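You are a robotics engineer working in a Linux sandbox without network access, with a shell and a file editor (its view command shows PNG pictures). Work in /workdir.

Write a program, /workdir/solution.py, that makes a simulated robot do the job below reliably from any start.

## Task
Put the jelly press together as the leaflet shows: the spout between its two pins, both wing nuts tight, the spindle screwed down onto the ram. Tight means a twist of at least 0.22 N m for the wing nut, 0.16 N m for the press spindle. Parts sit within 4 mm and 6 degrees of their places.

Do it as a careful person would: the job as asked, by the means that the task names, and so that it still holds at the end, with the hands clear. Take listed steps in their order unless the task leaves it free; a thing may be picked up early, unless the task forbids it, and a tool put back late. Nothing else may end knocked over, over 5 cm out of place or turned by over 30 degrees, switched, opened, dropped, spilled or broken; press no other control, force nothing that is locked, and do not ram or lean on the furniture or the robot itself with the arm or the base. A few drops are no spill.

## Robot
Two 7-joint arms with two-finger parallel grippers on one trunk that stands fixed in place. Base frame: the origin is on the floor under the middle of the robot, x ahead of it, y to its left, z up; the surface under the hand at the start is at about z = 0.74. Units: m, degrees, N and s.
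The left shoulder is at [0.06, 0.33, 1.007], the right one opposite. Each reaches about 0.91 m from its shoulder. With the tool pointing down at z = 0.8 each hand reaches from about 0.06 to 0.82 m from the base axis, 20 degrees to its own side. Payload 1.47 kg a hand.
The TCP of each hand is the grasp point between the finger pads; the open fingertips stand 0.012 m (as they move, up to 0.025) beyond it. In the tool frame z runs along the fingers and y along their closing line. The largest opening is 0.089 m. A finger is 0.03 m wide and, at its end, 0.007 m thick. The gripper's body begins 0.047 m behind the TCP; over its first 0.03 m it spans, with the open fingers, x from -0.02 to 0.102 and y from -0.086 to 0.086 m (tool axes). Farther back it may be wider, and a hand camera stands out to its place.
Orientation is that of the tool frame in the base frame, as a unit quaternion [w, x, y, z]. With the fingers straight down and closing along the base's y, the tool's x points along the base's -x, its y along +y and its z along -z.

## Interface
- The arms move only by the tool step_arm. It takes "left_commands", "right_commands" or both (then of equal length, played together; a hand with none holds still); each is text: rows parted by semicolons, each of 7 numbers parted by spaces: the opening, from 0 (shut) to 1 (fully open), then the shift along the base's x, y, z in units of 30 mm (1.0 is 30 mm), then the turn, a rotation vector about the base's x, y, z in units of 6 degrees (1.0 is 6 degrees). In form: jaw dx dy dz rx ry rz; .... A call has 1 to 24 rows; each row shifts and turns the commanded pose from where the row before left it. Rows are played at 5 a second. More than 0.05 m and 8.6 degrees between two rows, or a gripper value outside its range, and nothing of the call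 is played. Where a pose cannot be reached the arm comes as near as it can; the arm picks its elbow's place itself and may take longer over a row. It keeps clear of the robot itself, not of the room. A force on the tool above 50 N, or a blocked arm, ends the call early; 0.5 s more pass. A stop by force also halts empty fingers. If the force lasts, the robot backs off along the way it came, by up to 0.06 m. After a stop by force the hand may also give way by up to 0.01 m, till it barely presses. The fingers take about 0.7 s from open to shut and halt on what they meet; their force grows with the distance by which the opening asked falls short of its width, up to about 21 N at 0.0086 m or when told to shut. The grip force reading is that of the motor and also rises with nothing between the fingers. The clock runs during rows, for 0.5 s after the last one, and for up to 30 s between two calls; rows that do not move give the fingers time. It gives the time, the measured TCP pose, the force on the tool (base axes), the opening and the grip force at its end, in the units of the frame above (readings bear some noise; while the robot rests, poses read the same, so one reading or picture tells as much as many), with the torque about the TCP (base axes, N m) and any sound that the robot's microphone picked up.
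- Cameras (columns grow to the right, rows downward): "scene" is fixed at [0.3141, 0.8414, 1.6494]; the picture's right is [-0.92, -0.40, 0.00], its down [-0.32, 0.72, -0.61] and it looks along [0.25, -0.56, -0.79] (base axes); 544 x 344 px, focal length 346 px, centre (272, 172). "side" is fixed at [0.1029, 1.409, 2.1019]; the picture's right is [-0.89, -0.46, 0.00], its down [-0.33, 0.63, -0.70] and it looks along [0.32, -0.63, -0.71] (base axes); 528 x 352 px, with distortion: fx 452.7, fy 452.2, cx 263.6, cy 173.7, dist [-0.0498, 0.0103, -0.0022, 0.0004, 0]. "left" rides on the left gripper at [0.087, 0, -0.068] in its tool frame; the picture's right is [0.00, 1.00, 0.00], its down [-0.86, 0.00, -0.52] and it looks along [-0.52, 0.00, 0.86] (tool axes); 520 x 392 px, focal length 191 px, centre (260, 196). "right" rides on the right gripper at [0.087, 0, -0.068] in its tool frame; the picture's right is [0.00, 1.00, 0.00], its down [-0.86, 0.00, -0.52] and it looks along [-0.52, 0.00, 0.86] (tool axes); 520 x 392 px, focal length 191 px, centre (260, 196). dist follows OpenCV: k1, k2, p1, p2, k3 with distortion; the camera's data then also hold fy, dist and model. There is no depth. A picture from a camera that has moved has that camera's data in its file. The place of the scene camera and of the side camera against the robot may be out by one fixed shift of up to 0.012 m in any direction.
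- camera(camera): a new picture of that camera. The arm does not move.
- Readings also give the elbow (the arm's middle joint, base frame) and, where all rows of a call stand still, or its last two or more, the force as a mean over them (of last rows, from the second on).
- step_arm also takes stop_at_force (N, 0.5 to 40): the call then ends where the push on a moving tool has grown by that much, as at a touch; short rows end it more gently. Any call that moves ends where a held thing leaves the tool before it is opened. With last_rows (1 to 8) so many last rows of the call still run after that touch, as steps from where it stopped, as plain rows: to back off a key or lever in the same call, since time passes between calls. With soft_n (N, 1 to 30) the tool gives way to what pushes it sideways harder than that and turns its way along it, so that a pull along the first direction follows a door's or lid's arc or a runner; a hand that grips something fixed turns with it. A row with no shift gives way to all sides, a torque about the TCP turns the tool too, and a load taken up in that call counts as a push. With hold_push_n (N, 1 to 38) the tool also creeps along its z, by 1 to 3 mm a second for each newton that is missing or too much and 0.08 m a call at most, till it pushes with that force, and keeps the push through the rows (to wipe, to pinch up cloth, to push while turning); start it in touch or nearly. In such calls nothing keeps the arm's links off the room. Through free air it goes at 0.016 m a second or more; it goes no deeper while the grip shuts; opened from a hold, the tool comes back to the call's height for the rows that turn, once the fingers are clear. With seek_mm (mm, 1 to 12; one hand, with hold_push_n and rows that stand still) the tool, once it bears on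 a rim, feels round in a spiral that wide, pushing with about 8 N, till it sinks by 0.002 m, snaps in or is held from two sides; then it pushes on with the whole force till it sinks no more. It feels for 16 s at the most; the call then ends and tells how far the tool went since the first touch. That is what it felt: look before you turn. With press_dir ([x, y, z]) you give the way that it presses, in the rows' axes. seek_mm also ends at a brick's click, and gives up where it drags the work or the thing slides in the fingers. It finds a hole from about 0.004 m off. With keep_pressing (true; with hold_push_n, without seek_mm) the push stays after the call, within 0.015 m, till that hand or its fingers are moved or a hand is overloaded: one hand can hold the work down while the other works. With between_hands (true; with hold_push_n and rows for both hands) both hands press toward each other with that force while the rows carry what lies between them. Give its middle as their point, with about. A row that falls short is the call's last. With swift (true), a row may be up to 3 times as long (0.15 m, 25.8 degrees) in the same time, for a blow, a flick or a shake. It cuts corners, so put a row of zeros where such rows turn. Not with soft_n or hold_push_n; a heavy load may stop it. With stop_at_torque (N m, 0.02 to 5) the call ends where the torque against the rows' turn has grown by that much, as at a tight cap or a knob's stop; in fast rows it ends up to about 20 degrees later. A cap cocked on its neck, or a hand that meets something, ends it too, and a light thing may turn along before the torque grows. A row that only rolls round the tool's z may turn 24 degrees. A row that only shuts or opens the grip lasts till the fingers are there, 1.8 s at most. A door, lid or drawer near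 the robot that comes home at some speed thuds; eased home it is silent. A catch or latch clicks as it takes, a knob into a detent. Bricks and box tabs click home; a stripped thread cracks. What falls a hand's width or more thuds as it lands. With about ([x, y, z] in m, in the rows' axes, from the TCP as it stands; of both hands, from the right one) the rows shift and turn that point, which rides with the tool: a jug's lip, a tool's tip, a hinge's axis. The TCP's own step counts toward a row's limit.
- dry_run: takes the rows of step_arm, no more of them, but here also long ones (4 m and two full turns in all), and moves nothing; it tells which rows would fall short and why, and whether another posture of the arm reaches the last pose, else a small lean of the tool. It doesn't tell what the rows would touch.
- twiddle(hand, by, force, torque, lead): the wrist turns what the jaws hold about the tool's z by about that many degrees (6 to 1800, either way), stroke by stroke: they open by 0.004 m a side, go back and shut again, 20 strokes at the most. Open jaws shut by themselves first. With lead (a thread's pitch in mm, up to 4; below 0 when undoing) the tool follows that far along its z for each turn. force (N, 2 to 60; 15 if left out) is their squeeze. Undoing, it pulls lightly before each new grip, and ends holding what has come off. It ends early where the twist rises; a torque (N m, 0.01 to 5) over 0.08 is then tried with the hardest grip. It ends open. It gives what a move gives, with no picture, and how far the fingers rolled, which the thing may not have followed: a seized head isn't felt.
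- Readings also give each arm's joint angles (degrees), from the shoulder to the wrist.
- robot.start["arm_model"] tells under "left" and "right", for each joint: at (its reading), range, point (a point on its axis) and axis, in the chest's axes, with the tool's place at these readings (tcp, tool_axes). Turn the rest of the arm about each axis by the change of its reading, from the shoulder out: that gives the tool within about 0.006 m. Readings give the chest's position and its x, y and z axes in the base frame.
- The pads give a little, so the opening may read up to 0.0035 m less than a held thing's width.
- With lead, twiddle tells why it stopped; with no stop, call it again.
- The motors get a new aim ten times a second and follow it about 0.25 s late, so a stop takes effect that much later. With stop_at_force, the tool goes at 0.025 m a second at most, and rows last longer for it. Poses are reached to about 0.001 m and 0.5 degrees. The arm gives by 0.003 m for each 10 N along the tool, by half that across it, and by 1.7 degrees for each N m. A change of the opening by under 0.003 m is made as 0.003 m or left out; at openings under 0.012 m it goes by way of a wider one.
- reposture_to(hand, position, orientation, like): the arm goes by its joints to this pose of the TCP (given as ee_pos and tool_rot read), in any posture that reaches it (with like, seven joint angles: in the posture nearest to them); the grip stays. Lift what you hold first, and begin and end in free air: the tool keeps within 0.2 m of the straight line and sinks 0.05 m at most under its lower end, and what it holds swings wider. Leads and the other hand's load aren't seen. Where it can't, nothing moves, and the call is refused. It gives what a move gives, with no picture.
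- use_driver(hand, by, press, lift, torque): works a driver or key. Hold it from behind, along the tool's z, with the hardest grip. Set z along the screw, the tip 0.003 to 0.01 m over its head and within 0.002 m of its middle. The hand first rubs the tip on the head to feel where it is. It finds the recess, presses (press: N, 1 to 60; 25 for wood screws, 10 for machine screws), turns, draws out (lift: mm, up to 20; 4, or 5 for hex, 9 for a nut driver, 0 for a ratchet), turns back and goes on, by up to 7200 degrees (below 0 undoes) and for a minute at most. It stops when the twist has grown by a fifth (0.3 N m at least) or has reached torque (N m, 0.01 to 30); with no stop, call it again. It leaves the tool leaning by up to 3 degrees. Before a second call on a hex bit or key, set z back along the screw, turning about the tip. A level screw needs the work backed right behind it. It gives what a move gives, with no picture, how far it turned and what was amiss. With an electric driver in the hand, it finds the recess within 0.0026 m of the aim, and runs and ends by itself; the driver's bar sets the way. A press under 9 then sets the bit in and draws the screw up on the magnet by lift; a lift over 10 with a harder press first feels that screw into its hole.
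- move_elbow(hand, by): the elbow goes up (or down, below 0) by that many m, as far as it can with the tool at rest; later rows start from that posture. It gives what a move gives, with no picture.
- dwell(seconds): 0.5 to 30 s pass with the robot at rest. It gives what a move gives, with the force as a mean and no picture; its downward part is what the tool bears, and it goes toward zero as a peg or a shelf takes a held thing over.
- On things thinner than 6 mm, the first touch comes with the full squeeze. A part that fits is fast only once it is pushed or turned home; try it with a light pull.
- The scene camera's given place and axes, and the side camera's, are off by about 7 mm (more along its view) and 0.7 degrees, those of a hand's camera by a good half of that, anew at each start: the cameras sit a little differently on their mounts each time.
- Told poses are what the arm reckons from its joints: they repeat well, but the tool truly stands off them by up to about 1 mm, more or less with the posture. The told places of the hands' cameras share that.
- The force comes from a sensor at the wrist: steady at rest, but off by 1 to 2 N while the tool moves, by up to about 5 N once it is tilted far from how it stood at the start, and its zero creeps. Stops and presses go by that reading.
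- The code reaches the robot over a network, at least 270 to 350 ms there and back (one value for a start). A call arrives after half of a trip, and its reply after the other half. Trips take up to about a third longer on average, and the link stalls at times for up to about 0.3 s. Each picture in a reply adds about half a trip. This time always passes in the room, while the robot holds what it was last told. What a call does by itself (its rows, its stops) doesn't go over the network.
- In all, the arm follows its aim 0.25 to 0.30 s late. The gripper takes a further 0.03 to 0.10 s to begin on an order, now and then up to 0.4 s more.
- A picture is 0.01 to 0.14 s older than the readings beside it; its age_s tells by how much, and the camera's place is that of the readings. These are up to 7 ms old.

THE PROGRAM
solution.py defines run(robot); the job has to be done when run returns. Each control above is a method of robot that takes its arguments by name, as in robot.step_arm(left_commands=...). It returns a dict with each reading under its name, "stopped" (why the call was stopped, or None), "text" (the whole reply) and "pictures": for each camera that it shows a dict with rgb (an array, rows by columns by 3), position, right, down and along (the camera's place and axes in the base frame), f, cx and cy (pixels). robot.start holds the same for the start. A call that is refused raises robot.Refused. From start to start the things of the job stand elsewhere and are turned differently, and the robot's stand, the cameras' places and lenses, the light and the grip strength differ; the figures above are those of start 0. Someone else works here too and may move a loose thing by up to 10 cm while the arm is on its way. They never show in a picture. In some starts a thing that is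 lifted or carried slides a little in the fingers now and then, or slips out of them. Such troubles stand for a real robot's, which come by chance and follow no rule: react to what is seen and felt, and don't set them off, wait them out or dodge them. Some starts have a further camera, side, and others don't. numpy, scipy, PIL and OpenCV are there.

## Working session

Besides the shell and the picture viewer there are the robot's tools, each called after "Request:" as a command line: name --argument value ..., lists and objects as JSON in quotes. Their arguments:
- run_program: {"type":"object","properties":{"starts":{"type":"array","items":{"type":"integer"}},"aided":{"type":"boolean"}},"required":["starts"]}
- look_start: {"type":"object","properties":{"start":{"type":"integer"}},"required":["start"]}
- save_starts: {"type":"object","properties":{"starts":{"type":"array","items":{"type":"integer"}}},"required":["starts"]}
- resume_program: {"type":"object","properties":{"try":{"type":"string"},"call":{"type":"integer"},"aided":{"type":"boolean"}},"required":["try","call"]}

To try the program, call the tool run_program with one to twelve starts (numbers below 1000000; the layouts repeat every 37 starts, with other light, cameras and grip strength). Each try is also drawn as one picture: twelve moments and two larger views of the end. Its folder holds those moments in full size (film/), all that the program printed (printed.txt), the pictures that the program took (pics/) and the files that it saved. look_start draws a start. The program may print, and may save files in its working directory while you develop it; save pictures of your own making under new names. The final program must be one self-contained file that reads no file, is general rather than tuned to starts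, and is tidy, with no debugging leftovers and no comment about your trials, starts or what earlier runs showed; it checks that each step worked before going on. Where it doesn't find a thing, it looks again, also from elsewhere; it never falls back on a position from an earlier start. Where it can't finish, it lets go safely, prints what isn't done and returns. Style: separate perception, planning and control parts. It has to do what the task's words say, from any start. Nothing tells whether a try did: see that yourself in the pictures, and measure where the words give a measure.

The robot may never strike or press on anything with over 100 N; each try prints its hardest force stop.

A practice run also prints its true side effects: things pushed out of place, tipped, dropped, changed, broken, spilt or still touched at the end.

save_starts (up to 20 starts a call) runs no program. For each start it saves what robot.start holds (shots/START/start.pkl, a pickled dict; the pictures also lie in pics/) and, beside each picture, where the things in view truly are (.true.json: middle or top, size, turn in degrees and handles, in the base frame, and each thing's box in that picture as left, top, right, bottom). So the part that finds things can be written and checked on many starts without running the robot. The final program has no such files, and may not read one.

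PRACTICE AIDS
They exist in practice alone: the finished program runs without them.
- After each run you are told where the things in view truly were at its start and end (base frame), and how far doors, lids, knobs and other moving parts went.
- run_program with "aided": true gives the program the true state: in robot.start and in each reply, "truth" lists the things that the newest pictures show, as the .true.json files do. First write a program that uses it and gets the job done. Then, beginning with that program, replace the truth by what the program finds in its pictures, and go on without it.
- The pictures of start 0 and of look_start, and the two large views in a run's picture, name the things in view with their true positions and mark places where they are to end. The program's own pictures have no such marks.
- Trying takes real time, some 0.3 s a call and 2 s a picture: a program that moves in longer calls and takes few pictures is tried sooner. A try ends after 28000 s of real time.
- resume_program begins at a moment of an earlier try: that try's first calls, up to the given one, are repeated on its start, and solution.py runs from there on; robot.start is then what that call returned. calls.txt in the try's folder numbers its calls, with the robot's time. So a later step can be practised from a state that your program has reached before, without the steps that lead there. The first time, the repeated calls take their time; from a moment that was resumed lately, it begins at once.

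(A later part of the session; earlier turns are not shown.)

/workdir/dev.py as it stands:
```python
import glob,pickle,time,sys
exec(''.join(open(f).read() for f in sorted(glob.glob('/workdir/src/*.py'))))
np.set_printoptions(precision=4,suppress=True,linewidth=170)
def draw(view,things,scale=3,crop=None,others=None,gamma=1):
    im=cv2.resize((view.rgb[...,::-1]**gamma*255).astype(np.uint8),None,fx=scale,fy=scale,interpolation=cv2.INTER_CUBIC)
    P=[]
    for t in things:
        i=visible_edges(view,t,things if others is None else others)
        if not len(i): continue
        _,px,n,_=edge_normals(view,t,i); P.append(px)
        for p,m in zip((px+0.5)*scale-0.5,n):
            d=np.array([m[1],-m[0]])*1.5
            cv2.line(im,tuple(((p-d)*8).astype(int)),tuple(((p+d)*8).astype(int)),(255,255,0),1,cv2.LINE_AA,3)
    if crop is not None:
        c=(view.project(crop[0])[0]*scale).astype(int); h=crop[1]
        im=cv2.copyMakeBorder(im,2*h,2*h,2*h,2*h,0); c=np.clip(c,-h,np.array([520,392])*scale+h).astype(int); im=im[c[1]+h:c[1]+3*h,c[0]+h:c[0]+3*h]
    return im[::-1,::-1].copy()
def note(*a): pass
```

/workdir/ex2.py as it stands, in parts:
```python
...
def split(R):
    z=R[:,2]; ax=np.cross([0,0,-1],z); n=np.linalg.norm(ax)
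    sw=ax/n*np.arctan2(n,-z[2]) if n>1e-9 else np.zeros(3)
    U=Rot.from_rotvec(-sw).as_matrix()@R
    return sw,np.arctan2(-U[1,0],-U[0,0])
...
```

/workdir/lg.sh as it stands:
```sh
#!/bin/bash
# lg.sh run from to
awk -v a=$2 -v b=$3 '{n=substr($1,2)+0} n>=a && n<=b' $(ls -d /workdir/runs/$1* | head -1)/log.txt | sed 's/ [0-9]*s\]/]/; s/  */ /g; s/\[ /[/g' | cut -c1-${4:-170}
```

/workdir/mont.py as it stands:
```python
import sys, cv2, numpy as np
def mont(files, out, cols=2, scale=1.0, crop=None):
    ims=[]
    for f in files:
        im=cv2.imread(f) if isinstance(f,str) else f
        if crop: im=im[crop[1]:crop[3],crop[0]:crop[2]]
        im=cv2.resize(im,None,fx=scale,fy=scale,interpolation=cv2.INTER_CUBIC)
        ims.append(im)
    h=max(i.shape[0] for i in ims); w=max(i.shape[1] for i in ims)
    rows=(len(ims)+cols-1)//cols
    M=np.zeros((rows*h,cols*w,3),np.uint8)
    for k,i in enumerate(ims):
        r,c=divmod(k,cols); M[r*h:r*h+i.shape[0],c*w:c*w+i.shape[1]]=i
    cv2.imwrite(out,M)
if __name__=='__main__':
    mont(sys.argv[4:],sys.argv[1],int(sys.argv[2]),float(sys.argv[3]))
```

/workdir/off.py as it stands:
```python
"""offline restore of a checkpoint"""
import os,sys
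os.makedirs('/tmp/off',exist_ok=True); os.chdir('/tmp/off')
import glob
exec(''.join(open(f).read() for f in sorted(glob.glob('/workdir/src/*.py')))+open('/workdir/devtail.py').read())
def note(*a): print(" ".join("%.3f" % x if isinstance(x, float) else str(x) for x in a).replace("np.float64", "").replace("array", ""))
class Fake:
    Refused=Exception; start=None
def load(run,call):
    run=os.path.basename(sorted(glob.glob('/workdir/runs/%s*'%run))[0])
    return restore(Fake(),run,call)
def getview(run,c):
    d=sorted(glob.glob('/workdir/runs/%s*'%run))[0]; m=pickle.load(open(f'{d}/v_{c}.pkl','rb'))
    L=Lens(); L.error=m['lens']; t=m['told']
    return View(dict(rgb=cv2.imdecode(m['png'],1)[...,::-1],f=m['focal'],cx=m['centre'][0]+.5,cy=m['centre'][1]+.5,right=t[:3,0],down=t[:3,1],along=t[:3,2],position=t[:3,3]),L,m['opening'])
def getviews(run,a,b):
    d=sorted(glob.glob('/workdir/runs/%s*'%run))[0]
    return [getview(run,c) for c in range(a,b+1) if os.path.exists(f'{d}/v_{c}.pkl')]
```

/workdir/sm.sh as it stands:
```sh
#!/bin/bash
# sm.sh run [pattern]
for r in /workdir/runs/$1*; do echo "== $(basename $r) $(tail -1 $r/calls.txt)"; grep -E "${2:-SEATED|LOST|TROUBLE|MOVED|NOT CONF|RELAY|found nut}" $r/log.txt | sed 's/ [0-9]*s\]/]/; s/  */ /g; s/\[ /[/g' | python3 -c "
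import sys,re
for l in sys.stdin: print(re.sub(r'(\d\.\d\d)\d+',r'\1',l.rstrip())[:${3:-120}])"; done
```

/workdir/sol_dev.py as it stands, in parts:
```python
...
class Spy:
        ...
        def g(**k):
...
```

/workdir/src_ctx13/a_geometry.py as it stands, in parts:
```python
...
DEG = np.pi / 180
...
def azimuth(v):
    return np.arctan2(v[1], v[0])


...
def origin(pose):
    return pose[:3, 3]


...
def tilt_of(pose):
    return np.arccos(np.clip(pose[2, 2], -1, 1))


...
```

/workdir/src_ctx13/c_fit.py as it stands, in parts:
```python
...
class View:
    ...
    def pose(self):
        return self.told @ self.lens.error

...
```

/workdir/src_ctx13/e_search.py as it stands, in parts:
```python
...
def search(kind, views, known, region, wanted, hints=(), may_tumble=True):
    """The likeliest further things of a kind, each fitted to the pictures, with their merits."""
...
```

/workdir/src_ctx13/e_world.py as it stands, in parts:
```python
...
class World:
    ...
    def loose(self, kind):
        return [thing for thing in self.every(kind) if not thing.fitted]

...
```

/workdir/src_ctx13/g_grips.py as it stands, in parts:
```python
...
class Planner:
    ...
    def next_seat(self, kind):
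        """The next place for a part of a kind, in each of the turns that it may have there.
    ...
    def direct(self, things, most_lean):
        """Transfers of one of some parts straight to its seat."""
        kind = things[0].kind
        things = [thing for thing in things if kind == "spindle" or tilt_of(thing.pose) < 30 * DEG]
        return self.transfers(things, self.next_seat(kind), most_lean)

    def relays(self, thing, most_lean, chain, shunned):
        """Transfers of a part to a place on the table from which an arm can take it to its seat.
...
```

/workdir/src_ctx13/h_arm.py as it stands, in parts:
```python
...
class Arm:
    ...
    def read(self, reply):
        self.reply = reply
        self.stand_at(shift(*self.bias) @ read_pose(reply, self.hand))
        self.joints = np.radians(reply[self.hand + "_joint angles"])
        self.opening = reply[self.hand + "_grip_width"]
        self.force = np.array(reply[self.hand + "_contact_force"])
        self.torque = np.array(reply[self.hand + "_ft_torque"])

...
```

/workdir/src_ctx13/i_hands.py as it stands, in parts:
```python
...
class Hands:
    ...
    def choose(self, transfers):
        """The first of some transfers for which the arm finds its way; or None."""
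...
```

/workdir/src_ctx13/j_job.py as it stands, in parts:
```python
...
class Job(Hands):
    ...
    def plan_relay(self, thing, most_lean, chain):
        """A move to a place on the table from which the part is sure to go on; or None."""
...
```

```bash
cd /workdir && ./sm.sh 054 "TAKE .* hoop" 100 | awk '/==/{print;c=0;next} c++<2' | paste -s -d' ' | sed 's/== /\n/g' | cut -c1-220; ./sm.sh 054_start402 "MOVED" 120;  ./sm.sh 054_start404 "MOVED" 120 | head -20; ./lg.sh 054_start370 930 1245 200 | grep -E "TAKE|RELAY|LOST|found|TIGHT|no route" | cut -c1-150 | head -60
```

```text
054_start370 1245 3012.7 s step_arm [397] TAKE right hoop [0.73 -0.02 0.74] tilt 0 lean 45 width 0.00 opening 0.02 
054_start378 1062 2597.3 s step_arm [483] TAKE left hoop [0.66 -0.09 0.74] tilt 0 lean 45 width 0.00 opening 0.02 
054_start380 984 2367.2 s step_arm [437] TAKE right hoop [0.65 -0.06 0.74] tilt 0 lean 45 width 0.00 opening 0.02 
054_start381 1058 2491.1 s step_arm [427] TAKE left hoop [0.54 0.03 0.74] tilt 0 lean 45 width 0.00 opening 0.02 
054_start393 1050 2597.7 s step_arm [505] TAKE right hoop [0.74 -0.14 0.74] tilt 0 lean 45 width 0.00 opening 0.02 
054_start395 882 2138.2 s step_arm [398] TAKE left hoop [0.60 -0.07 0.74] tilt 0 lean 35 width 0.00 opening 0.02 
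054_start396 1786 4712.7 s step_arm [416] TAKE left hoop [0.69 -0.01 0.74] tilt 0 lean 45 width 0.00 opening 0.02 
054_start400 943 2294.4 s step_arm [331] TAKE left hoop [0.72 0.07 0.74] tilt 0 lean 45 width 0.00 opening 0.02 
054_start402 679 1765.1 s reposture_to [411] TAKE left hoop [0.80 -0.00 0.74] tilt 0 lean 45 width 0.00 opening 0.02 [434] TAKE left hoop [0.79 -0.00 0.74] tilt 0 lean 45 width 0.00 opening 0.02 
054_start404 2206 4500.5 s step_arm [479] TAKE right hoop [0.72 -0.11 0.74] tilt 0 lean 35 width 0.00 opening 0.02
== 054_start402 679 1765.1 s reposture_to
[65] inhand pan 0.20 0.67 [1. 0.7 2.3] [-1.3 -0.5 0.7] MOVED
[137] inhand stave 0.62 0.72 [-0. -0. 2.9] [-0. -0. 0.] MOVED
[392] inhand stave 0.34 0.55 [0. -0. 7.4] [0. -0. -0.] MOVED
[445] inhand hoop 0.32 0.83 [-2.5 -0.3 -0.8] [2. -0.2 -1. ] MOVED
== 054_start404 2206 4500.5 s step_arm
[68] inhand pan 0.16 0.44 [1.6 0.5 1.6] [-1. -0.7 0.6] MOVED
[286] inhand stave 0.26 0.30 [-4.3 -0. 3.3] [0. 0. -0.] MOVED
[489] inhand hoop 0.05 0.22 [-16. -1.5 10.7] [-1.1 0.3 7.2] MOVED
[491] inhand hoop 0.23 0.39 [-12.8 -1.9 6.8] [-3.5 -0.4 4.8] MOVED
[782] inhand ram 0.43 0.51 [0.2 -0. -1.7] [-0. 0.2 0. ] MOVED
[1022] inhand ram 0.24 0.36 [-0.9 0.1 4.1] [0. -0.7 -0. ] MOVED
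[1025] inhand ram 0.33 0.47 [-0.8 -0.2 -2.2] [0. -0.6 0.1] MOVED
[1148] inhand ram 0.21 0.28 [0. -0. 2.6] [-0. -0.3 0.1] MOVED
[1626] inhand ram 0.34 0.50 [-1.3 -0.1 0.9] [0. -0.3 0.1] MOVED
[1752] inhand ram 0.21 0.27 [-0.1 0. 13. ] [-0. -0.2 -0. ] MOVED
[947] RELAY to [0.743 -0.351 0.749] 98.000
[960] found nut [((0.57), ([0.734, -0.355, 0.748]), 102)]
[963] TAKE right nut [0.734 -0.355 0.748] tilt 102 lean 0 width 0.022 opening 0.044
[988] RELAY to [0.743 -0.351 0.749] 98.000
[1000] found nut [((0.64), ([0.733, -0.356, 0.747]), 117)]
[1003] TAKE right nut [0.733 -0.356 0.747] tilt 117 lean 10 width 0.045 opening 0.067
[1025] RELAY to [0.734 -0.367 0.749] 98.000
[1037] found nut [((0.58), ([0.733, -0.356, 0.747]), 99)]
[1040] TAKE right nut [0.733 -0.356 0.747] tilt 99 lean 0 width 0.022 opening 0.044
[1065] RELAY to [0.741 -0.365 0.749] 98.000
[1080] found nut [((0.66), ([0.733, -0.355, 0.747]), 116)]
[1083] TAKE right nut [0.733 -0.355 0.747] tilt 116 lean 10 width 0.045 opening 0.067
[1105] RELAY to [0.734 -0.367 0.749] 98.000
[1117] found nut [((0.58), ([0.732, -0.357, 0.748]), 98)]
[1120] TAKE right nut [0.732 -0.357 0.748] tilt 98 lean 0 width 0.022 opening 0.044
[1145] RELAY to [0.741 -0.365 0.749] 98.000
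[1158] found nut [((0.58), ([0.735, -0.357, 0.747]), 100)]
[1161] TAKE right nut [0.735 -0.357 0.747] tilt 100 lean 0 width 0.022 opening 0.044
[1186] RELAY to [0.741 -0.365 0.749] 98.000
[1201] found nut [((0.57), ([0.735, -0.357, 0.747]), 101)]
[1204] TAKE right nut [0.735 -0.357 0.747] tilt 101 lean 0 width 0.022 opening 0.044
[1229] RELAY to [0.741 -0.365 0.749] 98.000
[1242] found nut [((0.58), ([0.734, -0.358, 0.748]), 99)]
```

```bash
cd /workdir && ./lg.sh 054_start370 600 965 220 | grep -E "TAKE|RELAY|LOST|found|TIGHT|no route|CHECK" | cut -c1-150 | head -60; grep -o "wing nut[^;]*" runs/054_start370/*.txt | head
```

```text
[622] CHECKPOINT ['washer']
[622] CHECKPOINT ['nut']
[634] found nut [((0.7), ([0.504, -0.263, 0.759]), 0), ((0.54), ([0.552, -0.266, 0.756]), 96)]
[634] TAKE right nut [0.552 -0.266 0.756] tilt 96 lean 0 width 0.045 opening 0.067
[660] RELAY to [0.737 -0.346 0.749] 98.000
[672] found nut [((0.63), ([0.735, -0.356, 0.747]), 100)]
[672] CHECKPOINT ['nut']
[675] TAKE right nut [0.735 -0.356 0.747] tilt 100 lean 0 width 0.022 opening 0.044
[700] RELAY to [0.737 -0.346 0.749] 98.000
[713] found nut [((0.62), ([0.735, -0.356, 0.747]), 99)]
[713] CHECKPOINT ['nut']
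[716] TAKE right nut [0.735 -0.356 0.747] tilt 99 lean 0 width 0.022 opening 0.044
[741] RELAY to [0.737 -0.346 0.749] 98.000
[755] found nut [((0.58), ([0.733, -0.356, 0.747]), 100)]
[755] CHECKPOINT ['nut']
[758] TAKE right nut [0.733 -0.356 0.747] tilt 100 lean 0 width 0.022 opening 0.044
[783] RELAY to [0.743 -0.351 0.749] 98.000
[795] found nut [((0.62), ([0.735, -0.354, 0.747]), 101)]
[795] CHECKPOINT ['nut']
[798] TAKE right nut [0.735 -0.354 0.747] tilt 101 lean 0 width 0.022 opening 0.044
[823] RELAY to [0.743 -0.351 0.749] 98.000
[836] found nut [((0.55), ([0.735, -0.357, 0.748]), 98)]
[836] CHECKPOINT ['nut']
[839] TAKE right nut [0.735 -0.357 0.748] tilt 98 lean 0 width 0.022 opening 0.044
[864] RELAY to [0.743 -0.351 0.749] 98.000
[876] found nut [((0.6), ([0.735, -0.356, 0.747]), 101)]
[876] CHECKPOINT ['nut']
[879] TAKE right nut [0.735 -0.356 0.747] tilt 101 lean 0 width 0.022 opening 0.044
[904] RELAY to [0.743 -0.351 0.749] 98.000
[919] found nut [((0.6), ([0.735, -0.357, 0.747]), 100)]
[919] CHECKPOINT ['nut']
[922] TAKE right nut [0.735 -0.357 0.747] tilt 100 lean 0 width 0.022 opening 0.044
[947] RELAY to [0.743 -0.351 0.749] 98.000
[960] found nut [((0.57), ([0.734, -0.355, 0.748]), 102)]
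[960] CHECKPOINT ['nut']
[963] TAKE right nut [0.734 -0.355 0.748] tilt 102 lean 0 width 0.022 opening 0.044
```

```bash
cd /workdir && ./lg.sh 054_start396 800 1790 220 | grep -E "TAKE|RELAY|LOST|found|TIGHT|no route|LEFT|inhand spi| off" | cut -c1-150 | awk '!(/no route/ && n++>6)' | head -70
```

```text
[807] TIGHT nut True -0.140
[809] TAKE right spindle [0.731 -0.141 0.757] tilt 75 lean 20 width 0.052 opening 0.074
[819] inhand spindle 0.110 0.270 [0.3 0. 1.9] [0. -2. 0.] 
[822] inhand spindle 0.210 0.280 [-6.5 0. 5.1] [0. 0.8 -0. ] MOVED
[822] off [-3.213 -0.973 21.72 ] [-0.507 0.112 -0.066]
[825] inhand spindle 0.240 0.260 [-0. -0. -0.] [0. -0. -0.] 
[825] off [0.597 0.71 23.311] [0.209 -0.154 -0.04 ]
[828] inhand spindle 0.250 0.250 [-0. -0. -0.] [0. -0. -0.] 
[828] off [-0.313 0.114 6.879] [-0.024 0.295 0.498]
[830] LEFT -4.560
[834] inhand spindle 0.210 0.230 [-0. -0. -0.] [-0. -0. 0.] 
[834] off [0.966 0.638 31.332] [0.138 -0.165 -0.195]
[837] inhand spindle 0.210 0.230 [-0. 0. -0.] [-0. -0. 0.] 
[837] off [0.316 0.112 22.739] [0.022 0.129 0.366]
[840] inhand spindle 0.230 0.230 [-0. 0. -0.] [-0. -0. 0.] 
[840] off [-0.185 0.016 7.211] [-0.328 -0.198 -0.113]
[842] LEFT -4.780
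[846] inhand spindle 0.160 0.270 [-6.8 -0. 1. ] [-0. -5.1 0. ] MOVED
[846] off [3.018 6.277 25.746] [4.583 -2.549 0.139]
[849] inhand spindle 0.220 0.270 [-4. -0. -1.4] [0. -4.6 -0. ] MOVED
[849] off [3.395 5.439 20.488] [3.993 -2.148 0.142]
[852] inhand spindle 0.200 0.240 [1.2 0. 3.3] [0. 4.6 -0. ] MOVED
[852] off [-3.418 -5.549 6.331] [-4.077 2.252 -0.253]
[854] LEFT -5.911
[858] inhand spindle 0.230 0.290 [-2.5 0. 5.6] [-0. 4.4 0. ] MOVED
[858] LOST the spindle does not go in
[874] found spindle [((0.22), ([0.694, 0.22 , 0.819]), 148), ((0.2), ([0.728, 0.282, 0.797]), 89)]
[882] found spindle [((0.21), ([0.724, 0.279, 0.809]), 96), ((0.19), ([0.726, 0.249, 0.8 ]), 91)]
[890] found spindle [((0.26), ([0.724, 0.298, 0.801]), 13), ((0.23), ([0.73 , 0.285, 0.803]), 93)]
[896] found spindle [((0.24), ([0.713, 0.24 , 0.818]), 133), ((0.17), ([0.709, 0.322, 0.797]), 94)]
[942] found spindle [((0.2), ([0.729, 0.277, 0.801]), 89), ((0.15), ([0.726, 0.257, 0.798]), 87)]
[955] found spindle [((0.24), ([0.727, 0.304, 0.778]), 32), ((0.23), ([0.724, 0.3 , 0.807]), 89)]
[964] found spindle [((0.24), ([0.728, 0.236, 0.802]), 87), ((0.0), ([0.655, -0.148, 0.791]), 0)]
[977] found spindle [((0.15), ([0.663, -0.46 , 0.785]), 151), ((0.14), ([0.585, -0.493, 0.764]), 90)]
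[985] found spindle [((0.14), ([0.616, -0.415, 0.76 ]), 79), ((0.13), ([0.661, -0.472, 0.76 ]), 78)]
[1027] found spindle [((0.19), ([0.725, 0.256, 0.799]), 93), ((0.15), ([0.354, -0.244, 0.766]), 93)]
[1041] found spindle [((0.23), ([0.726, 0.288, 0.815]), 15), ((0.22), ([0.724, 0.254, 0.8 ]), 92)]
[1041] found spindle [((0.23), ([0.726, 0.288, 0.815]), 15), ((0.22), ([0.724, 0.254, 0.8 ]), 92)]
[1041] LOST there is no way to move the spindle
[1052] found spindle [((0.27), ([0.734, 0.313, 0.791]), 47), ((0.24), ([0.749, 0.282, 0.803]), 96)]
[1054] LOST there is no way to move the spindle
[1063] found spindle [((0.3), ([0.733, 0.313, 0.789]), 50), ((0.2), ([0.964, 0.357, 0.771]), 107)]
[1063] LOST there is no way to move the spindle
[1072] found spindle [((0.26), ([0.748, 0.286, 0.805]), 92), ((0.25), ([0.73 , 0.325, 0.809]), 164)]
[1072] no route for left spindle there [0.747 0.32 0.823] -90.185 35.000
[1072] LOST there is no way to move the spindle
[1081] found spindle [((0.26), ([0.73 , 0.33 , 0.822]), 32), ((0.24), ([0.746, 0.289, 0.803]), 90)]
[1081] LOST there is no way to move the spindle
[1090] found spindle [((0.24), ([0.729, 0.301, 0.799]), 95), ((0.23), ([0.748, 0.274, 0.796]), 88)]
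[1101] found spindle [((0.24), ([0.722, 0.282, 0.801]), 88), ((0.23), ([0.732, 0.3 , 0.782]), 30)]
[1109] found spindle [((0.21), ([0.72 , 0.243, 0.798]), 91), ((0.21), ([0.728, 0.306, 0.825]), 30)]
[1121] found spindle [((0.23), ([0.713, 0.314, 0.816]), 104), ((0.17), ([0.954, 0.339, 0.766]), 92)]
[1165] found spindle [((0.23), ([0.725, 0.282, 0.797]), 90), ((0.22), ([0.722, 0.315, 0.806]), 31)]
[1178] found spindle [((0.23), ([0.722, 0.303, 0.796]), 90), ((0.23), ([0.729, 0.279, 0.803]), 89)]
[1187] found spindle [((0.23), ([0.719, 0.311, 0.801]), 93), ((0.19), ([0.724, 0.29 , 0.802]), 90)]
[1199] found spindle [((0.23), ([0.739, 0.282, 0.796]), 90), ((0.23), ([0.71 , 0.312, 0.813]), 104)]
[1211] found spindle [((0.2), ([0.65 , -0.431, 0.763]), 61), ((0.15), ([0.597, -0.467, 0.764]), 90)]
[1254] found spindle [((0.21), ([0.716, 0.312, 0.803]), 86), ((0.19), ([0.726, 0.285, 0.8 ]), 90)]
[1265] found spindle [((0.0), ([0.652, -0.15 , 0.791]), 0)]
[1278] found spindle [((0.27), ([0.693, 0.321, 0.786]), 32), ((0.25), ([0.694, 0.325, 0.802]), 121)]
[1278] LOST there is no way to move the spindle
[1289] found spindle [((0.28), ([0.709, 0.239, 0.818]), 152), ((0.28), ([0.693, 0.319, 0.789]), 33)]
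[1289] LOST there is no way to move the spindle
[1295] found spindle [((0.25), ([0.687, 0.33 , 0.791]), 72), ((0.0), ([0.654, -0.15 , 0.788]), 0)]
[1310] found spindle [((0.22), ([0.726, 0.262, 0.801]), 90), ((0.08), ([0.711, 0.293, 0.786]), 106)]
[1355] found spindle [((0.25), ([0.709, 0.24 , 0.817]), 152), ((0.21), ([0.726, 0.261, 0.798]), 90)]
[1355] LOST there is no way to move the spindle
[1367] found spindle [((0.22), ([0.699, 0.332, 0.791]), 61), ((0.2), ([0.693, 0.205, 0.807]), 149)]
[1375] found spindle [((0.26), ([0.727, 0.284, 0.806]), 58), ((0.22), ([0.71 , 0.241, 0.813]), 151)]
[1375] LOST there is no way to move the spindle
```

```bash
cd /workdir && ./lg.sh 054_start396 808 866 200 | grep -v "relaxed\|CHECKP\|found\|recheck\| off " | sed "s/{'stop_at_force': \([0-9]*\)}/s\1/; s/, / /g" | cut -c1-175 | head -64; cat show.py; python show.py 054_start396 818r,819,822,828,846,858 0.8
```

```text
[808] . l 17x[-239.1 291.8 92.6 -0.3 -0.1 12.7] p [299.5 549.2 1079.7] F [0.6 -0.8 -0.8] T [0.12 0.08 -0.02] w54.9 g0 
[809] . l 2x[-0.1 1. -0.2 -0.3 0.1 -0.2] s10 p [299.7 550.2 1079.3] F [0.4 -0.7 -0.7] T [0.11 0.06 -0.01] w54.9 g0 
[809] TAKE right spindle [0.731 -0.141 0.757] tilt 75 lean 20 width 0.052 opening 0.074
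[810] . r 19x[374.5 364.6 0. 13.3 25.1 -122.2] p [673.7 -186.2 1079.4] F [-0.2 0.7 0.3] T [-0.14 -0.02 -0.01] w74.7 g0 
[811] confirm spindle 0.480 [-0.351 -0.132 0. ] 0.490 [-0.623 -0.29 0. ] [-0. -0. 0.186]
[812] . r 3x[0.7 0.7 0. 0.2 -0.1 -0.2] p [674.4 -186.5 1080. ] F [0.3 0.9 0.8] T [-0.17 0.04 0.03] w74.7 g0 
[813] . r 14x[68.9 17.2 -256.8 0.2 -0.1 -0.1] s10 p [742.9 -168.4 823.1] F [0.2 1.0 0.6] T [-0.19 0.02 0.02] w74.7 g0 
[814] confirm spindle 0.530 [-0.565 0.263 0. ] 0.570 [0.087 1.108 0. ] [-0. 0. -2.149]
[815] . r 3x[-0.8 -0.9 -4.1 -0.5 0. -1.8] p [741.8 -169.8 818.5] F [0.8 0.9 0.8] T [-0.18 0.11 0.05] w74.7 g0 
[816] . r 10x[0.3 0.5 -36. 0.1 0.1 -0. ] s4 p [742.5 -169. 782.5] F [0.2 1.3 0.6] T [-0.24 0.03 0.02] w74.7 g0 
[817] . r 3x[0. 0. 0. 0. 0. 0.] p [742.5 -169. 782.8] F [0.4 1.3 0.6] T [-0.23 0.07 0.03] w55.6 g23 
[818] . r 9x[0. 0. 30. 0. 0. 0.] s8 p [742.4 -168.9 813.1] F [0.3 0.7 -0.4] T [-0.14 0.04 0.02] w55.6 g22 
[819] inhand spindle 0.110 0.270 [0.3 0. 1.9] [0. -2. 0.] 
[820] . r 22x[-72.1 227.6 212.2 13.7 -50.5 66.1] p [670.9 58.4 1026.1] F [0.7 1.0 -0.4] T [-0.19 0.1 0.03] w55.6 g23 
[821] . r 10x[-27.9 194. -0.8 -1.2 -54.5 42.3] p [642.9 252.9 1024.4] F [0.4 1.2 -0.7] T [-0.15 0.05 -0.02] w55.6 g22 
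[822] inhand spindle 0.210 0.280 [-6.5 0. 5.1] [0. 0.8 -0. ] MOVED
[822] confirm yoke 0.370 [-0.023 -0.275 -0. ] 0.430 [-3.476 -1.122 -0.209] [0. 0. 0.031]
[823] . r 3x[-3. -0.6 1.5 -0.5 0.1 0.1] p [640.4 252. 1026.1] F [0.3 1.0 -0.5] T [-0.17 0.06 -0.02] w55.6 g23 
[824] . r 3x[-0.5 0.3 -0.2 -0.5 0. 0.1] s4 p [639.6 251.5 1025.9] F [0.4 1.4 -0.6] T [-0.2 0.07 -0.02] w55.6 g23 
[825] inhand spindle 0.240 0.260 [-0. -0. -0.] [0. -0. -0.] 
[825] confirm yoke 0.360 [-0.008 0.134 -0. ] 0.370 [-0.169 0.326 -0.11 ] [0. 0. -0.152]
[826] . r 3x[0.3 0.4 0. 0.2 -0.1 0. ] p [640.2 252.4 1026.2] F [0.2 1.6 -0.7] T [-0.21 0.06 -0.06] w55.6 g23 
[827] . r 6x[-0.3 -0.5 -16.7 0.2 -0.1 0. ] s4 p [639.8 251.9 1009.2] F [0.3 1.4 -0.3] T [-0.23 0.07 -0.04] w55.6 g23 
[828] inhand spindle 0.250 0.250 [-0. -0. -0.] [0. -0. -0.] 
[828] confirm yoke 0.490 [0.003 -0.135 -0. ] 0.500 [0.983 -0.157 -0.158] [0. 0. 0.054]
[829] . r 3x[-0.1 0.2 0.2 -0.1 0.3 -0.5] s4 p [639.7 252. 1009.1] F [0.1 1.4 -0.2] T [-0.24 0.06 -0.06] w55.6 g24 
[830] . r 16x[0. 0. -14. 0. 0. 0.] s3 p [639.3 252. 997.8] F [0.2 1.5 1.5] T [-0.19 0.02 -0.06] w55.6 g23 stopped in row 16 (right hand): the force on the tool changed by as m
[830] LEFT -4.560
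[831] . r 14x[0. 0. 0. 0. 0. -45.] {'hold_push_n': 4 'press_dir': [-0.0 -0.0 -1.0] 'about': [0.008112001448868034 0.01808909885556309 -0.08379832137642074]} p [629. 262.9 997.
[832] . r 8x[0. 0. 6. 0. 0. 0.] s7 p [628.5 263.4 1001.3] F [-0.2 1.2 -1.0] T [-0.12 0.0 -0.14] w55.6 g23 
[833] . r 12x[11.2 -11.3 32.1 1.5 1.9 45. ] p [639.1 251.5 1033.7] F [0.4 2.0 -0.4] T [-0.27 0.07 -0.05] w55.6 g23 
[834] inhand spindle 0.210 0.230 [-0. -0. -0.] [-0. -0. 0.] 
[834] confirm yoke 0.380 [-0.036 -0.026 -0. ] 0.380 [-1.729 -0.22 -0.123] [0. 0. 0.086]
[835] . r 3x[0.7 0.5 0. 0.2 -0.1 0.2] p [640.4 252.4 1033.4] F [0.2 1.4 -0.2] T [-0.23 0.07 -0.05] w55.6 g23 
[836] . r 4x[-0.6 -0.4 -8.1 0.1 -0.1 0.2] s4 p [639.6 251.6 1025.2] F [0.2 1.5 -0.7] T [-0.19 0.05 -0.04] w55.6 g22 
[837] inhand spindle 0.210 0.230 [-0. 0. -0.] [-0. -0. 0.] 
[837] confirm yoke 0.440 [-0.006 0.062 -0. ] 0.430 [0.163 0.161 -0.158] [0. 0. -0.077]
[838] . r 3x[0.4 0.2 0. 0. 0.1 -0.4] p [639.4 251.8 1025. ] F [0.1 1.6 -0.8] T [-0.18 0.04 -0.06] w55.6 g22 
[839] . r 6x[0.6 -0. -15.5 0. 0.1 0.2] s4 p [640.1 251.4 1009.4] F [0.1 1.4 -0.5] T [-0.21 0.06 -0.06] w55.6 g22 
[840] inhand spindle 0.230 0.230 [-0. 0. -0.] [-0. -0. 0.] 
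[840] confirm yoke 0.480 [-0.027 0.161 -0. ] 0.490 [-1.521 0.233 -0.049] [0. 0. -0.137]
[841] . r 3x[-0.5 0.4 -0.1 -0.3 -0.2 0.1] s4 p [640.1 251.5 1009.1] F [0.1 1.7 -0.3] T [-0.26 0.06 -0.07] w55.6 g23 
[842] . r 16x[0. 0. -14. 0. 0. 0.] s3 p [640.6 252.1 997.5] F [0.6 1.9 1.7] T [-0.18 0.03 -0.03] w55.6 g22 stopped in row 16 (right hand): the force on the tool changed by as 
[842] LEFT -4.780
[843] . r 14x[0. 0. 0. 0. 0. -45.] {'hold_push_n': 4 'press_dir': [-0.0 -0.0 -1.0] 'about': [0.007751663129249464 0.01804735779311989 -0.08382690755104139]} p [630.6 262.5 997
[844] . r 8x[0. 0. 6. 0. 0. 0.] s7 p [630.1 262.7 1000.3] F [0.2 1.2 -0.5] T [-0.15 0.09 -0.13] w55.3 g23 
[845] . r 11x[9.5 -10.9 33. 1.3 1.6 44.7] p [640. 251.4 1034.1] F [0.5 1.4 -0.5] T [-0.18 0.07 -0.01] w55.3 g22 
[846] inhand spindle 0.160 0.270 [-6.8 -0. 1. ] [-0. -5.1 0. ] MOVED
[846] confirm yoke 0.380 [0.005 -0.071 -0. ] 0.350 [0.906 -0.131 -0.122] [0. 0. 0.078]
[847] . r 4x[-0.9 -0.9 0. 4.8 -2. -0.1] p [638.9 250.7 1033.6] F [-0.1 2.0 -0.4] T [-0.24 0.03 -0.11] w55.3 g23 
[848] . r 3x[0.2 -0.2 -3.8 0.1 0.2 -0.1] s4 p [639.2 250.5 1030. ] F [0.2 1.7 -0.4] T [-0.23 0.06 -0.06] w55.3 g23 
[849] inhand spindle 0.220 0.270 [-4. -0. -1.4] [0. -4.6 -0. ] MOVED
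[849] confirm yoke 0.310 [0.018 0.054 0. ] 0.320 [0.611 -0.009 -0.038] [0. 0. 0.087]
[850] . r 4x[0.1 -0.8 0. 4.2 -1.7 -0.1] p [638.8 249.3 1029.8] F [0.2 1.6 -0.5] T [-0.18 0.05 -0.06] w55.3 g22 
[851] . r 5x[0.5 0.4 -14.7 -0.1 -0. 0.2] s4 p [639.2 249.6 1014.5] F [0.1 1.6 -0.5] T [-0.19 0.04 -0.07] w55.3 g23 
[852] inhand spindle 0.200 0.240 [1.2 0. 3.3] [0. 4.6 -0. ] MOVED
[852] confirm yoke 0.350 [0.051 -0.069 0. ] 0.340 [0.645 -0.231 0.075] [0. 0. 0.16]
[853] . r 4x[0.1 0.9 2.7 -4.3 1.8 0.3] s4 p [640.1 250.5 1018. ] F [0.1 1.6 -0.7] T [-0.18 0.04 -0.07] w55.3 g22 
[854] . r 16x[0. 0. -14. 0. 0. 0.] s3 p [640.2 250.9 1004.4] F [0.2 1.8 -0.7] T [-0.21 0.05 -0.06] w55.3 g22 
[854] LEFT -5.911
[855] . r 14x[0. 0. 0. 0. 0. -45.] {'hold_push_n': 4 'press_dir': [-0.0 -0.0 -1.0] 'about': [0.00820072704090613 0.019142194837504956 -0.09173894392550874]} p [628.5 262.5 986
[856] . r 8x[0. 0. 6. 0. 0. 0.] s7 p [628.7 262.1 988.4] F [0.0 1.1 -0.7] T [-0.11 0.05 -0.12] w55.3 g22 
[857] . r 7x[0. 0. 23. 0. 0. 0.] s15 p [629.3 261.6 1011.2] F [0.0 1.0 -0.6] T [-0.11 0.06 -0.13] w55.3 g22 
[858] inhand spindle 0.230 0.290 [-2.5 0. 5.6] [-0. 4.4 0. ] MOVED
"""show.py run call[,call..] [scale] [crop half px] [kind]: the program's pictures with the beliefs at the next look overlaid"""
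from dev import *
from mont import mont
import os
def getview(run,c):
    d='/workdir/runs/'+run; m=pickle.load(open(f'{d}/v_{c}.pkl','rb'))
    L=Lens(); L.error=m['lens']; t=m['told']
    v=View(dict(rgb=cv2.imdecode(m['png'],1)[...,::-1],f=m['focal'],cx=m['centre'][0]+.5,cy=m['centre'][1]+.5,right=t[:3,0],down=t[:3,1],along=t[:3,2],position=t[:3,3]),L,m['opening'])
    return v,[Thing(k,p) for k,p in m.get('after',m['things'])]
if __name__=='__main__':
    run=sys.argv[1]; sc=float(sys.argv[3]) if len(sys.argv)>3 else 1.5; h=int(sys.argv[4]) if len(sys.argv)>4 else 0; ims=[]
    for c in sys.argv[2].split(','):
        v,K=getview(run,int(c.rstrip('r')))
        if v is None: continue
        tip=carry(v.tool,(0,0,float(sys.argv[5]) if len(sys.argv)>5 else 0.04))
        ims.append(draw(v,[] if c.endswith('r') else K,sc,(tip,h) if h else None))
    mont(ims,'v/a.png',max(1,min(len(ims),int(1900/ims[0].shape[1]))),1)Traceback (most recent call last):
  File "/workdir/show.py", line 13, in <module>
    v,K=getview(run,int(c.rstrip('r')))
        ~~~~~~~^^^^^^^^^^^^^^^^^^^^^^^^
  File "/workdir/show.py", line 6, in getview
    d='/workdir/runs/'+run; m=pickle.load(open(f'{d}/v_{c}.pkl','rb'))
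                                          ~~~~^^^^^^^^^^^^^^^^^^^^^^^
FileNotFoundError: [Errno 2] No such file or directory: '/workdir/runs/054_start396/v_818.pkl'
```

```bash
cd /workdir && python show.py 054_start396 814r,814,819r,819,828r,828 2.2 100 0.03
```

```text
(no output)
```

View /workdir/v/a.png

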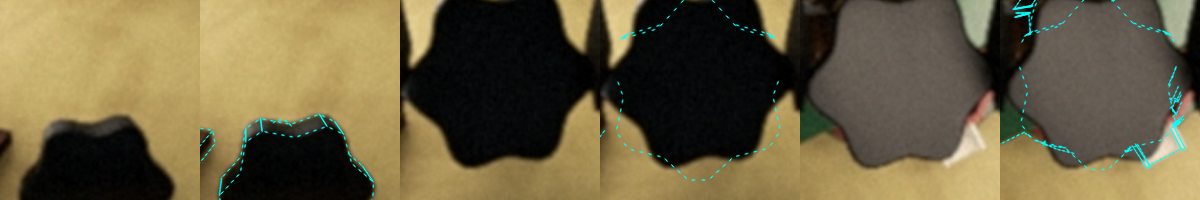

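```bash
cd /workdir && for r in runs/04[12]_* runs/054_*; do python3 - $r <<'E'
import sys,re
L=open(sys.argv[1]+'/log.txt').read().split('\n')
for i,l in enumerate(L):
    if 'TAKE' in l and 'spindle' in l:
        t=re.search(r'tilt (\d+) lean (\d+) width (\S+)',l).groups()
        for j in range(i+1,min(i+25,len(L))):
            if 'inhand spindle' in L[j]:
                w=re.search(r'w(\d+\.\d) g(\d+)',L[j-1]); print(sys.argv[1][5:],t,w.groups() if w else None,' '.join(L[j].split()[4:])); break
E
done | sort -k4; python3 -c "
import json,glob
d=json.load(open(glob.glob('/workdir/shots/26/pics/*scene*.true.json')[0]))
d=d['things'] if isinstance(d,dict) else d
for x in d:
    if 'spindle' in x['name'] or 'nut' in x['name']: print(x)"
```

```text
054_start378 ('90', '10', '0.015') ('16.0', '24') 0.590 0.660 [-0.8 0. 0.9] [-0. -3.2 -0. ]
054_start393 ('90', '45', '0.015') ('16.0', '28') 0.420 0.530 [ 0.3 -0. -0.9] [-0. -1.1 0. ]
042_start361 ('74', '16', '0.015') ('16.1', '27') 0.300 0.460 [-0.3 -0.4 1.4] [ 0. -1.1 0. ]
041_start357 ('0', '10', '0.052') ('48.3', '27') 0.620 0.630 [ 0. 0. -0.2] [ 0. 0.1 -0. ]
041_start336 ('0', '20', '0.052') ('48.3', '28') 0.710 0.710 [-0.1 0. -0. ] [-0. -0.1 -0. ]
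054_start395 ('0', '20', '0.052') ('48.4', '25') 0.360 0.630 [-0.2 -0. -1.1] [-0. 0.4 -0. ]
042_start353 ('0', '10', '0.052') ('48.4', '27') 0.540 0.640 [ 0.7 0. -0.5] [ 0. 1.2 -0. ]
041_start364 ('0', '20', '0.052') ('48.4', '28') 0.600 0.620 [-0.1 0. -0.1] [ 0. -0.2 -0. ]
042_start342 ('0', '20', '0.052') ('48.4', '28') 0.630 0.690 [-0.9 0. -0.4] [ 0. -1.8 0. ] MOVED
042_start346 ('0', '10', '0.052') ('48.5', '25') 0.570 0.660 [ 0.5 0. -0.9] [ 0. 1.2 -0. ] MOVED
054_start381 ('0', '0', '0.052') ('48.6', '28') 0.470 0.500 [-0.1 0. -0.1] [-0. -0.1 0. ]
041_start338 ('0', '10', '0.052') ('48.8', '20') 0.670 0.680 [-0. 0. -0.3] [0. 0.1 0. ]
041_start345 ('0', '20', '0.052') ('48.8', '28') 0.520 0.610 [-1.5 -0. -0.3] [ 0. -2.8 0. ] MOVED
054_start400 ('74', '42', '0.052') ('49.3', '27') 0.580 0.700 [-1.1 0.5 1.1] [ 0. -1.3 -0. ] MOVED
041_start368 ('92', '35', '0.052') ('54.0', '28') 0.160 0.200 [ 0. -0. 0.] [ 0. 0. -0.]
054_start396 ('75', '20', '0.052') ('55.6', '22') 0.110 0.270 [0.3 0. 1.9] [ 0. -2. 0.]
054_start400 ('89', '20', '0.053') ('53.9', '28') 0.510 0.530 [-0. -0. 0.1] [-0. -0. 0.]
041_start355 ('90', '45', '0.053') ('54.0', '28') 0.280 0.520 [-2.5 0. -2.4] [-0. -3.1 -0. ] MOVED
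041_start348 ('90', '35', '0.053') ('54.0', '28') 0.490 0.610 [-3.4 -0.1 4.8] [ 0. -0. -0.] MOVED
054_start393 ('90', '45', '0.053') ('54.0', '28') 0.510 0.640 [-2.2 0.2 2.2] [ 0. 2.9 -0. ]
042_start365 ('91', '55', '0.053') ('54.0', '28') 0.530 0.560 [-0.1 -0. 0. ] [-0. -0.2 -0. ]
054_start380 ('90', '35', '0.053') ('54.0', '28') 0.570 0.590 [ 0. -0. -0.1] [-0. -0. 0.]
054_start380 ('90', '55', '0.053') ('54.0', '28') 0.570 0.590 [ 0. -0. -0.] [ 0. 0.2 -0. ]
042_start335 ('90', '45', '0.053') ('54.1', '21') 0.580 0.620 [ 0.2 0. -0.2] [ 0. -0.4 -0. ]
042_start335 ('90', '45', '0.053') ('54.1', '21') 0.610 0.680 [-1.8 0. 1.8] [ 0. -0.8 0. ] MOVED
042_start339 ('90', '10', '0.053') ('54.1', '23') 0.430 0.530 [-0.3 -0. 1.4] [-0. 0.5 0. ] MOVED
042_start339 ('90', '55', '0.053') ('54.1', '23') 0.610 0.680 [-0.4 -0. 0.2] [-0. -1.4 -0. ]
054_start378 ('90', '55', '0.053') ('54.1', '24') 0.610 0.650 [-2.3 -0. 1.5] [ 0. -0. -0.] MOVED
042_start361 ('74', '55', '0.053') ('54.1', '26') 0.580 0.640 [-1.3 0. 0.6] [-0. -1. -0.] MOVED
042_start361 ('90', '45', '0.053') ('54.1', '27') 0.510 0.600 [-0.2 0. 0.1] [ 0. -1.6 0. ]
041_start361 ('90', '20', '0.053') ('54.1', '27') 0.580 0.600 [ 0.1 -0. -0.3] [-0. 0. 0.]
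042_start361 ('90', '20', '0.053') ('54.1', '27') 0.600 0.600 [-0.1 -0. 0.2] [-0. -0. 0.]
042_start362 ('91', '35', '0.053') ('54.1', '28') 0.350 0.450 [ 0.1 -0. -0.1] [ 0. -1.9 0. ]
```

```bash
cd /workdir && ./lg.sh 054_start396 858 866 200 | grep -v "relaxed\|CHECKP\|found\|recheck\| off " | sed "s/{'stop_at_force': \([0-9]*\)}/s\1/; s/, / /g" | cut -c1-175 | head -20; ./lg.sh 054_start370 675 702 200 | grep -v "relaxed\|CHECKP\|found\|recheck" | sed "s/{'stop_at_force': \([0-9]*\)}/s\1/; s/, / /g" | cut -c1-135; cat > t56.py <<'E'
exec(open('/workdir/off.py').read())
j=load('054_start370',672); W=j.world; j.relax=lambda arm: None
for t in W.loose('nut'): print(t.middle,tilt_of(t.pose)/DEG, azimuth(t.pose[:3,2])/DEG)
def d(p): 
    if not p: return None
    take,seat=p; return take.hand,take.thing.middle,take.grip.width,origin(seat.pose),tilt_of(seat.pose)/DEG
nuts=W.loose('nut')
print(origin(j.planner.next_seat('nut')[0].pose))
for ml in np.radians((3,22)):
    print(ml,d(j.choose(j.planner.direct(nuts,ml))))
    for ch in j.chains.values():
        for t in nuts: print('  ',ch.shoulder[1],t.middle,d(j.choose(j.planner.relays(t,ml,ch,[]))),d(j.plan_relay(t,ml,ch)))
E
OMP_NUM_THREADS=1 python t56.py
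```

```text
[858] inhand spindle 0.230 0.290 [-2.5 0. 5.6] [-0. 4.4 0. ] MOVED
[858] LOST the spindle does not go in
[859] . r 24x[0. 0. -177.7 0. 0. 0. ] s4 p [629.3 261.7 986.3] F [-0.3 1.0 0.7] T [-0.1 0.01 -0.12] w55.3 g22 stopped in row 5 (right hand): the force on the tool changed by a
[860] . r 3x[0. 0. 0. 0. 0. 0.] p [629.3 261.7 986.3] F [0.0 1.1 0.4] T [-0.12 0.05 -0.13] w64.0 g0 
[861] . r 4x[0. 0. 13.1 0. 0. 0. ] p [629.4 262. 999.7] F [0.1 1.1 0.3] T [-0.11 0.06 -0.13] w64.0 g0 
[862] . r 13x[-115.4 -120.1 40. -32.7 50.2 20.3] p [513.4 142.6 1039.8] F [0.2 1.5 0.8] T [-0.24 0.03 0.0] w64.0 g0 
[863] . r 22x[-193.8 -627.7 40.6 -0. 0.1 3.2] p [320.2 -485.5 1079.7] F [0.2 1.3 1.1] T [-0.22 0.05 0.0] w64.0 g0 
[864] . r 3x[-19.5 -64.1 0.7 -0.1 -0. 0.7] p [300.1 -548.9 1080.1] F [0.5 1.1 0.6] T [-0.17 0.08 0.0] w64.0 g0 
[865] . r 2x[0.6 -0.7 0.3 -0.1 0.2 -0.2] s10 p [301.2 -549.6 1081.1] F [0.1 0.9 0.4] T [-0.14 0.02 0.0] w64.0 g0 
[866] . r 3x[0. 0. 0. 0. 0. 0.] p [301.2 -549.5 1081.1] F [0.2 1.1 0.6] T [-0.18 0.03 0.0] w64.0 g0 
[675] . l 2x[0.2 -0.3 -1. -0.1 -0.2 -0.1] s10 p [300.5 550.5 1079.1] F [0.1 -0.4 -0.6] T [0.06 -0.01 0.02] w89.0 g0 
[675] TAKE right nut [0.735 -0.356 0.747] tilt 100 lean 0 width 0.022 opening 0.044
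[676] . r 15x[391.6 196.4 0. -0. -0.4 -68.6] p [691.5 -353.9 1079.5] F [1.1 0.3 1.4] T [-0.06 0.19 0.01] w44.2 g0 
[677] confirm nut 0.480 [-0.163 0.351 0. ] 0.500 [-0.487 1.163 0. ] [-0. -0. 0.605]
[678] . r 3x[0.7 0.6 0. -0.2 0.1 0.1] p [692.2 -354. 1080.2] F [0.9 0.0 1.7] T [0.0 0.18 0.02] w44.2 g0 
[679] . r 16x[43. -0.9 -286.9 0.3 -0.2 0.3] s10 p [734.6 -354.8 792.7] F [1.0 0.0 1.9] T [-0.01 0.19 0.01] w44.2 g0 
[680] confirm nut 0.530 [0.252 -0.342 0. ] 0.540 [0.408 -0.416 0. ] [0. -0. 0.591]
[681] . r 3x[0.7 -1.1 -3.1 -0.2 0.2 -0.2] p [735. -355.8 789.5] F [0.6 0.4 1.8] T [-0.06 0.14 0.01] w44.2 g0 
[682] . r 7x[0.3 -0.1 -22.4 -0.1 -0.1 0.1] s4 p [735.6 -355.7 766.9] F [0.6 0.4 1.8] T [-0.05 0.14 0.02] w44.2 g0 
[683] . r 3x[0. 0. 0. 0. 0. 0.] p [735.6 -355.7 767.1] F [0.5 0.5 1.8] T [-0.06 0.12 0.02] w28.8 g0 
[684] . r 6x[0. 0. -4. 0. 0. 0.] s2 p [735.9 -355.7 765.3] F [0.6 0.1 2.0] T [-0.02 0.13 0.03] w28.8 g0 stopped in row 4 (right hand): 
[685] . r 3x[0. 0. 0. 0. 0. 0.] p [735.8 -355.5 766. ] F [0.8 1.0 3.6] T [0.03 0.15 0.03] w24.0 g16 
[686] . r 3x[0. 0. 0. 0. 0. 0.] p [735.8 -355.6 766. ] F [1.0 0.9 3.8] T [0.02 0.15 0.02] w24.0 g17 
[687] . r 9x[0. 0. 30. 0. 0. 0.] s8 p [735.8 -355.5 795.1] F [0.9 0.5 1.3] T [-0.07 0.19 0.0] w23.0 g21 
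[688] inhand nut 0.550 0.570 [-0. -0. -0.] [0. -0. -0.] 
[689] . r 8x[-5.5 -2.2 89.4 4.8 -11.1 -2.4] p [730.6 -358.4 884.7] F [0.9 0.6 1.2] T [-0.1 0.23 0.01] w23.0 g20 
[690] inhand nut 0.510 0.560 [-0.1 0.1 0.9] [0. -0. -0.] 
[690] off [0.434 116.591 -15.875] [0.135 0.009 -0.327]
[691] . r 3x[-0.3 0.7 0. -0.2 -0.3 -0.1] p [730.4 -357.3 884.7] F [0.7 0.9 1.1] T [-0.15 0.2 0.0] w23.0 g21 
[692] . r 20x[-0.1 -0.4 -89.6 -0.2 0.4 0.1] s4 p [730.7 -357.5 795.2] F [1.0 0.9 1.5] T [-0.16 0.23 0.0] w23.0 g20 
[693] inhand nut 0.550 0.560 [0. -0. -0.] [0. -0. -0.] 
[693] off [-0.148 28.248 -4.059] [-0.183 0.067 0.07 ]
[694] . r 3x[0.1 -0.2 0. 0.2 0. -0.1] p [730.7 -357.5 795.3] F [1.0 0.9 1.4] T [-0.15 0.23 0.0] w23.0 g21 
[695] . r 6x[0.1 -0.2 -16.7 0.1 -0.1 -0. ] s4 p [730.6 -357.7 777.9] F [0.6 0.5 1.5] T [-0.09 0.18 0.0] w23.0 g21 
[696] inhand nut 0.510 0.540 [0. -0. -0.] [0. -0. -0.] 
[696] off [-0.164 10.888 -1.563] [-0.17 0.051 0.04 ]
[697] . r 3x[0.1 -0.1 1. 0.2 -0. -0. ] s4 p [730.6 -357.6 779. ] F [0.9 0.7 0.9] T [-0.13 0.22 0.01] w23.0 g20 
[698] . r 13x[0. 0. -16.2 0. 0. 0. ] s4 p [730.8 -357.9 769.3] F [0.4 0.8 1.9] T [-0.13 0.16 0.0] w23.0 g21 stopped in row 10 (right ha
[698] LEFT -5.535
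[699] . r 3x[0. 0. 0. 0. 0. 0.] p [730.8 -357.8 769.6] F [0.4 1.0 2.3] T [-0.11 0.17 -0.01] w32.3 g0 
[700] . r 6x[0. 0. 30.3 0. 0. 0. ] p [730.8 -357.4 799.5] F [0.6 0.9 1.5] T [-0.17 0.17 0.0] w32.6 g0 
[700] RELAY to [0.737 -0.346 0.749] 98.000
[701] . r 11x[23.2 1.1 37.8 -6.4 10.3 20.7] p [753.7 -356.2 837.3] F [0.7 0.5 1.7] T [-0.08 0.17 0.02] w89.0 g0 
[ 0.504 -0.263  0.759] 8.537736462515939e-07 0.0
[ 0.735 -0.356  0.747] 99.87825077185629 -108.46302802708395
[0.814 0.184 0.927]
0.05235987755982989 None
   0.3301 [ 0.504 -0.263  0.759] None None
   0.3301 [ 0.735 -0.356  0.747] None None
   -0.3299 [ 0.504 -0.263  0.759] None None
   -0.3299 [ 0.735 -0.356  0.747] None None
0.3839724354387525 None
   0.3301 [ 0.504 -0.263  0.759] None None
   0.3301 [ 0.735 -0.356  0.747] None None
   -0.3299 [ 0.504 -0.263  0.759] None None
   -0.3299 [ 0.735 -0.356  0.747] None None
```

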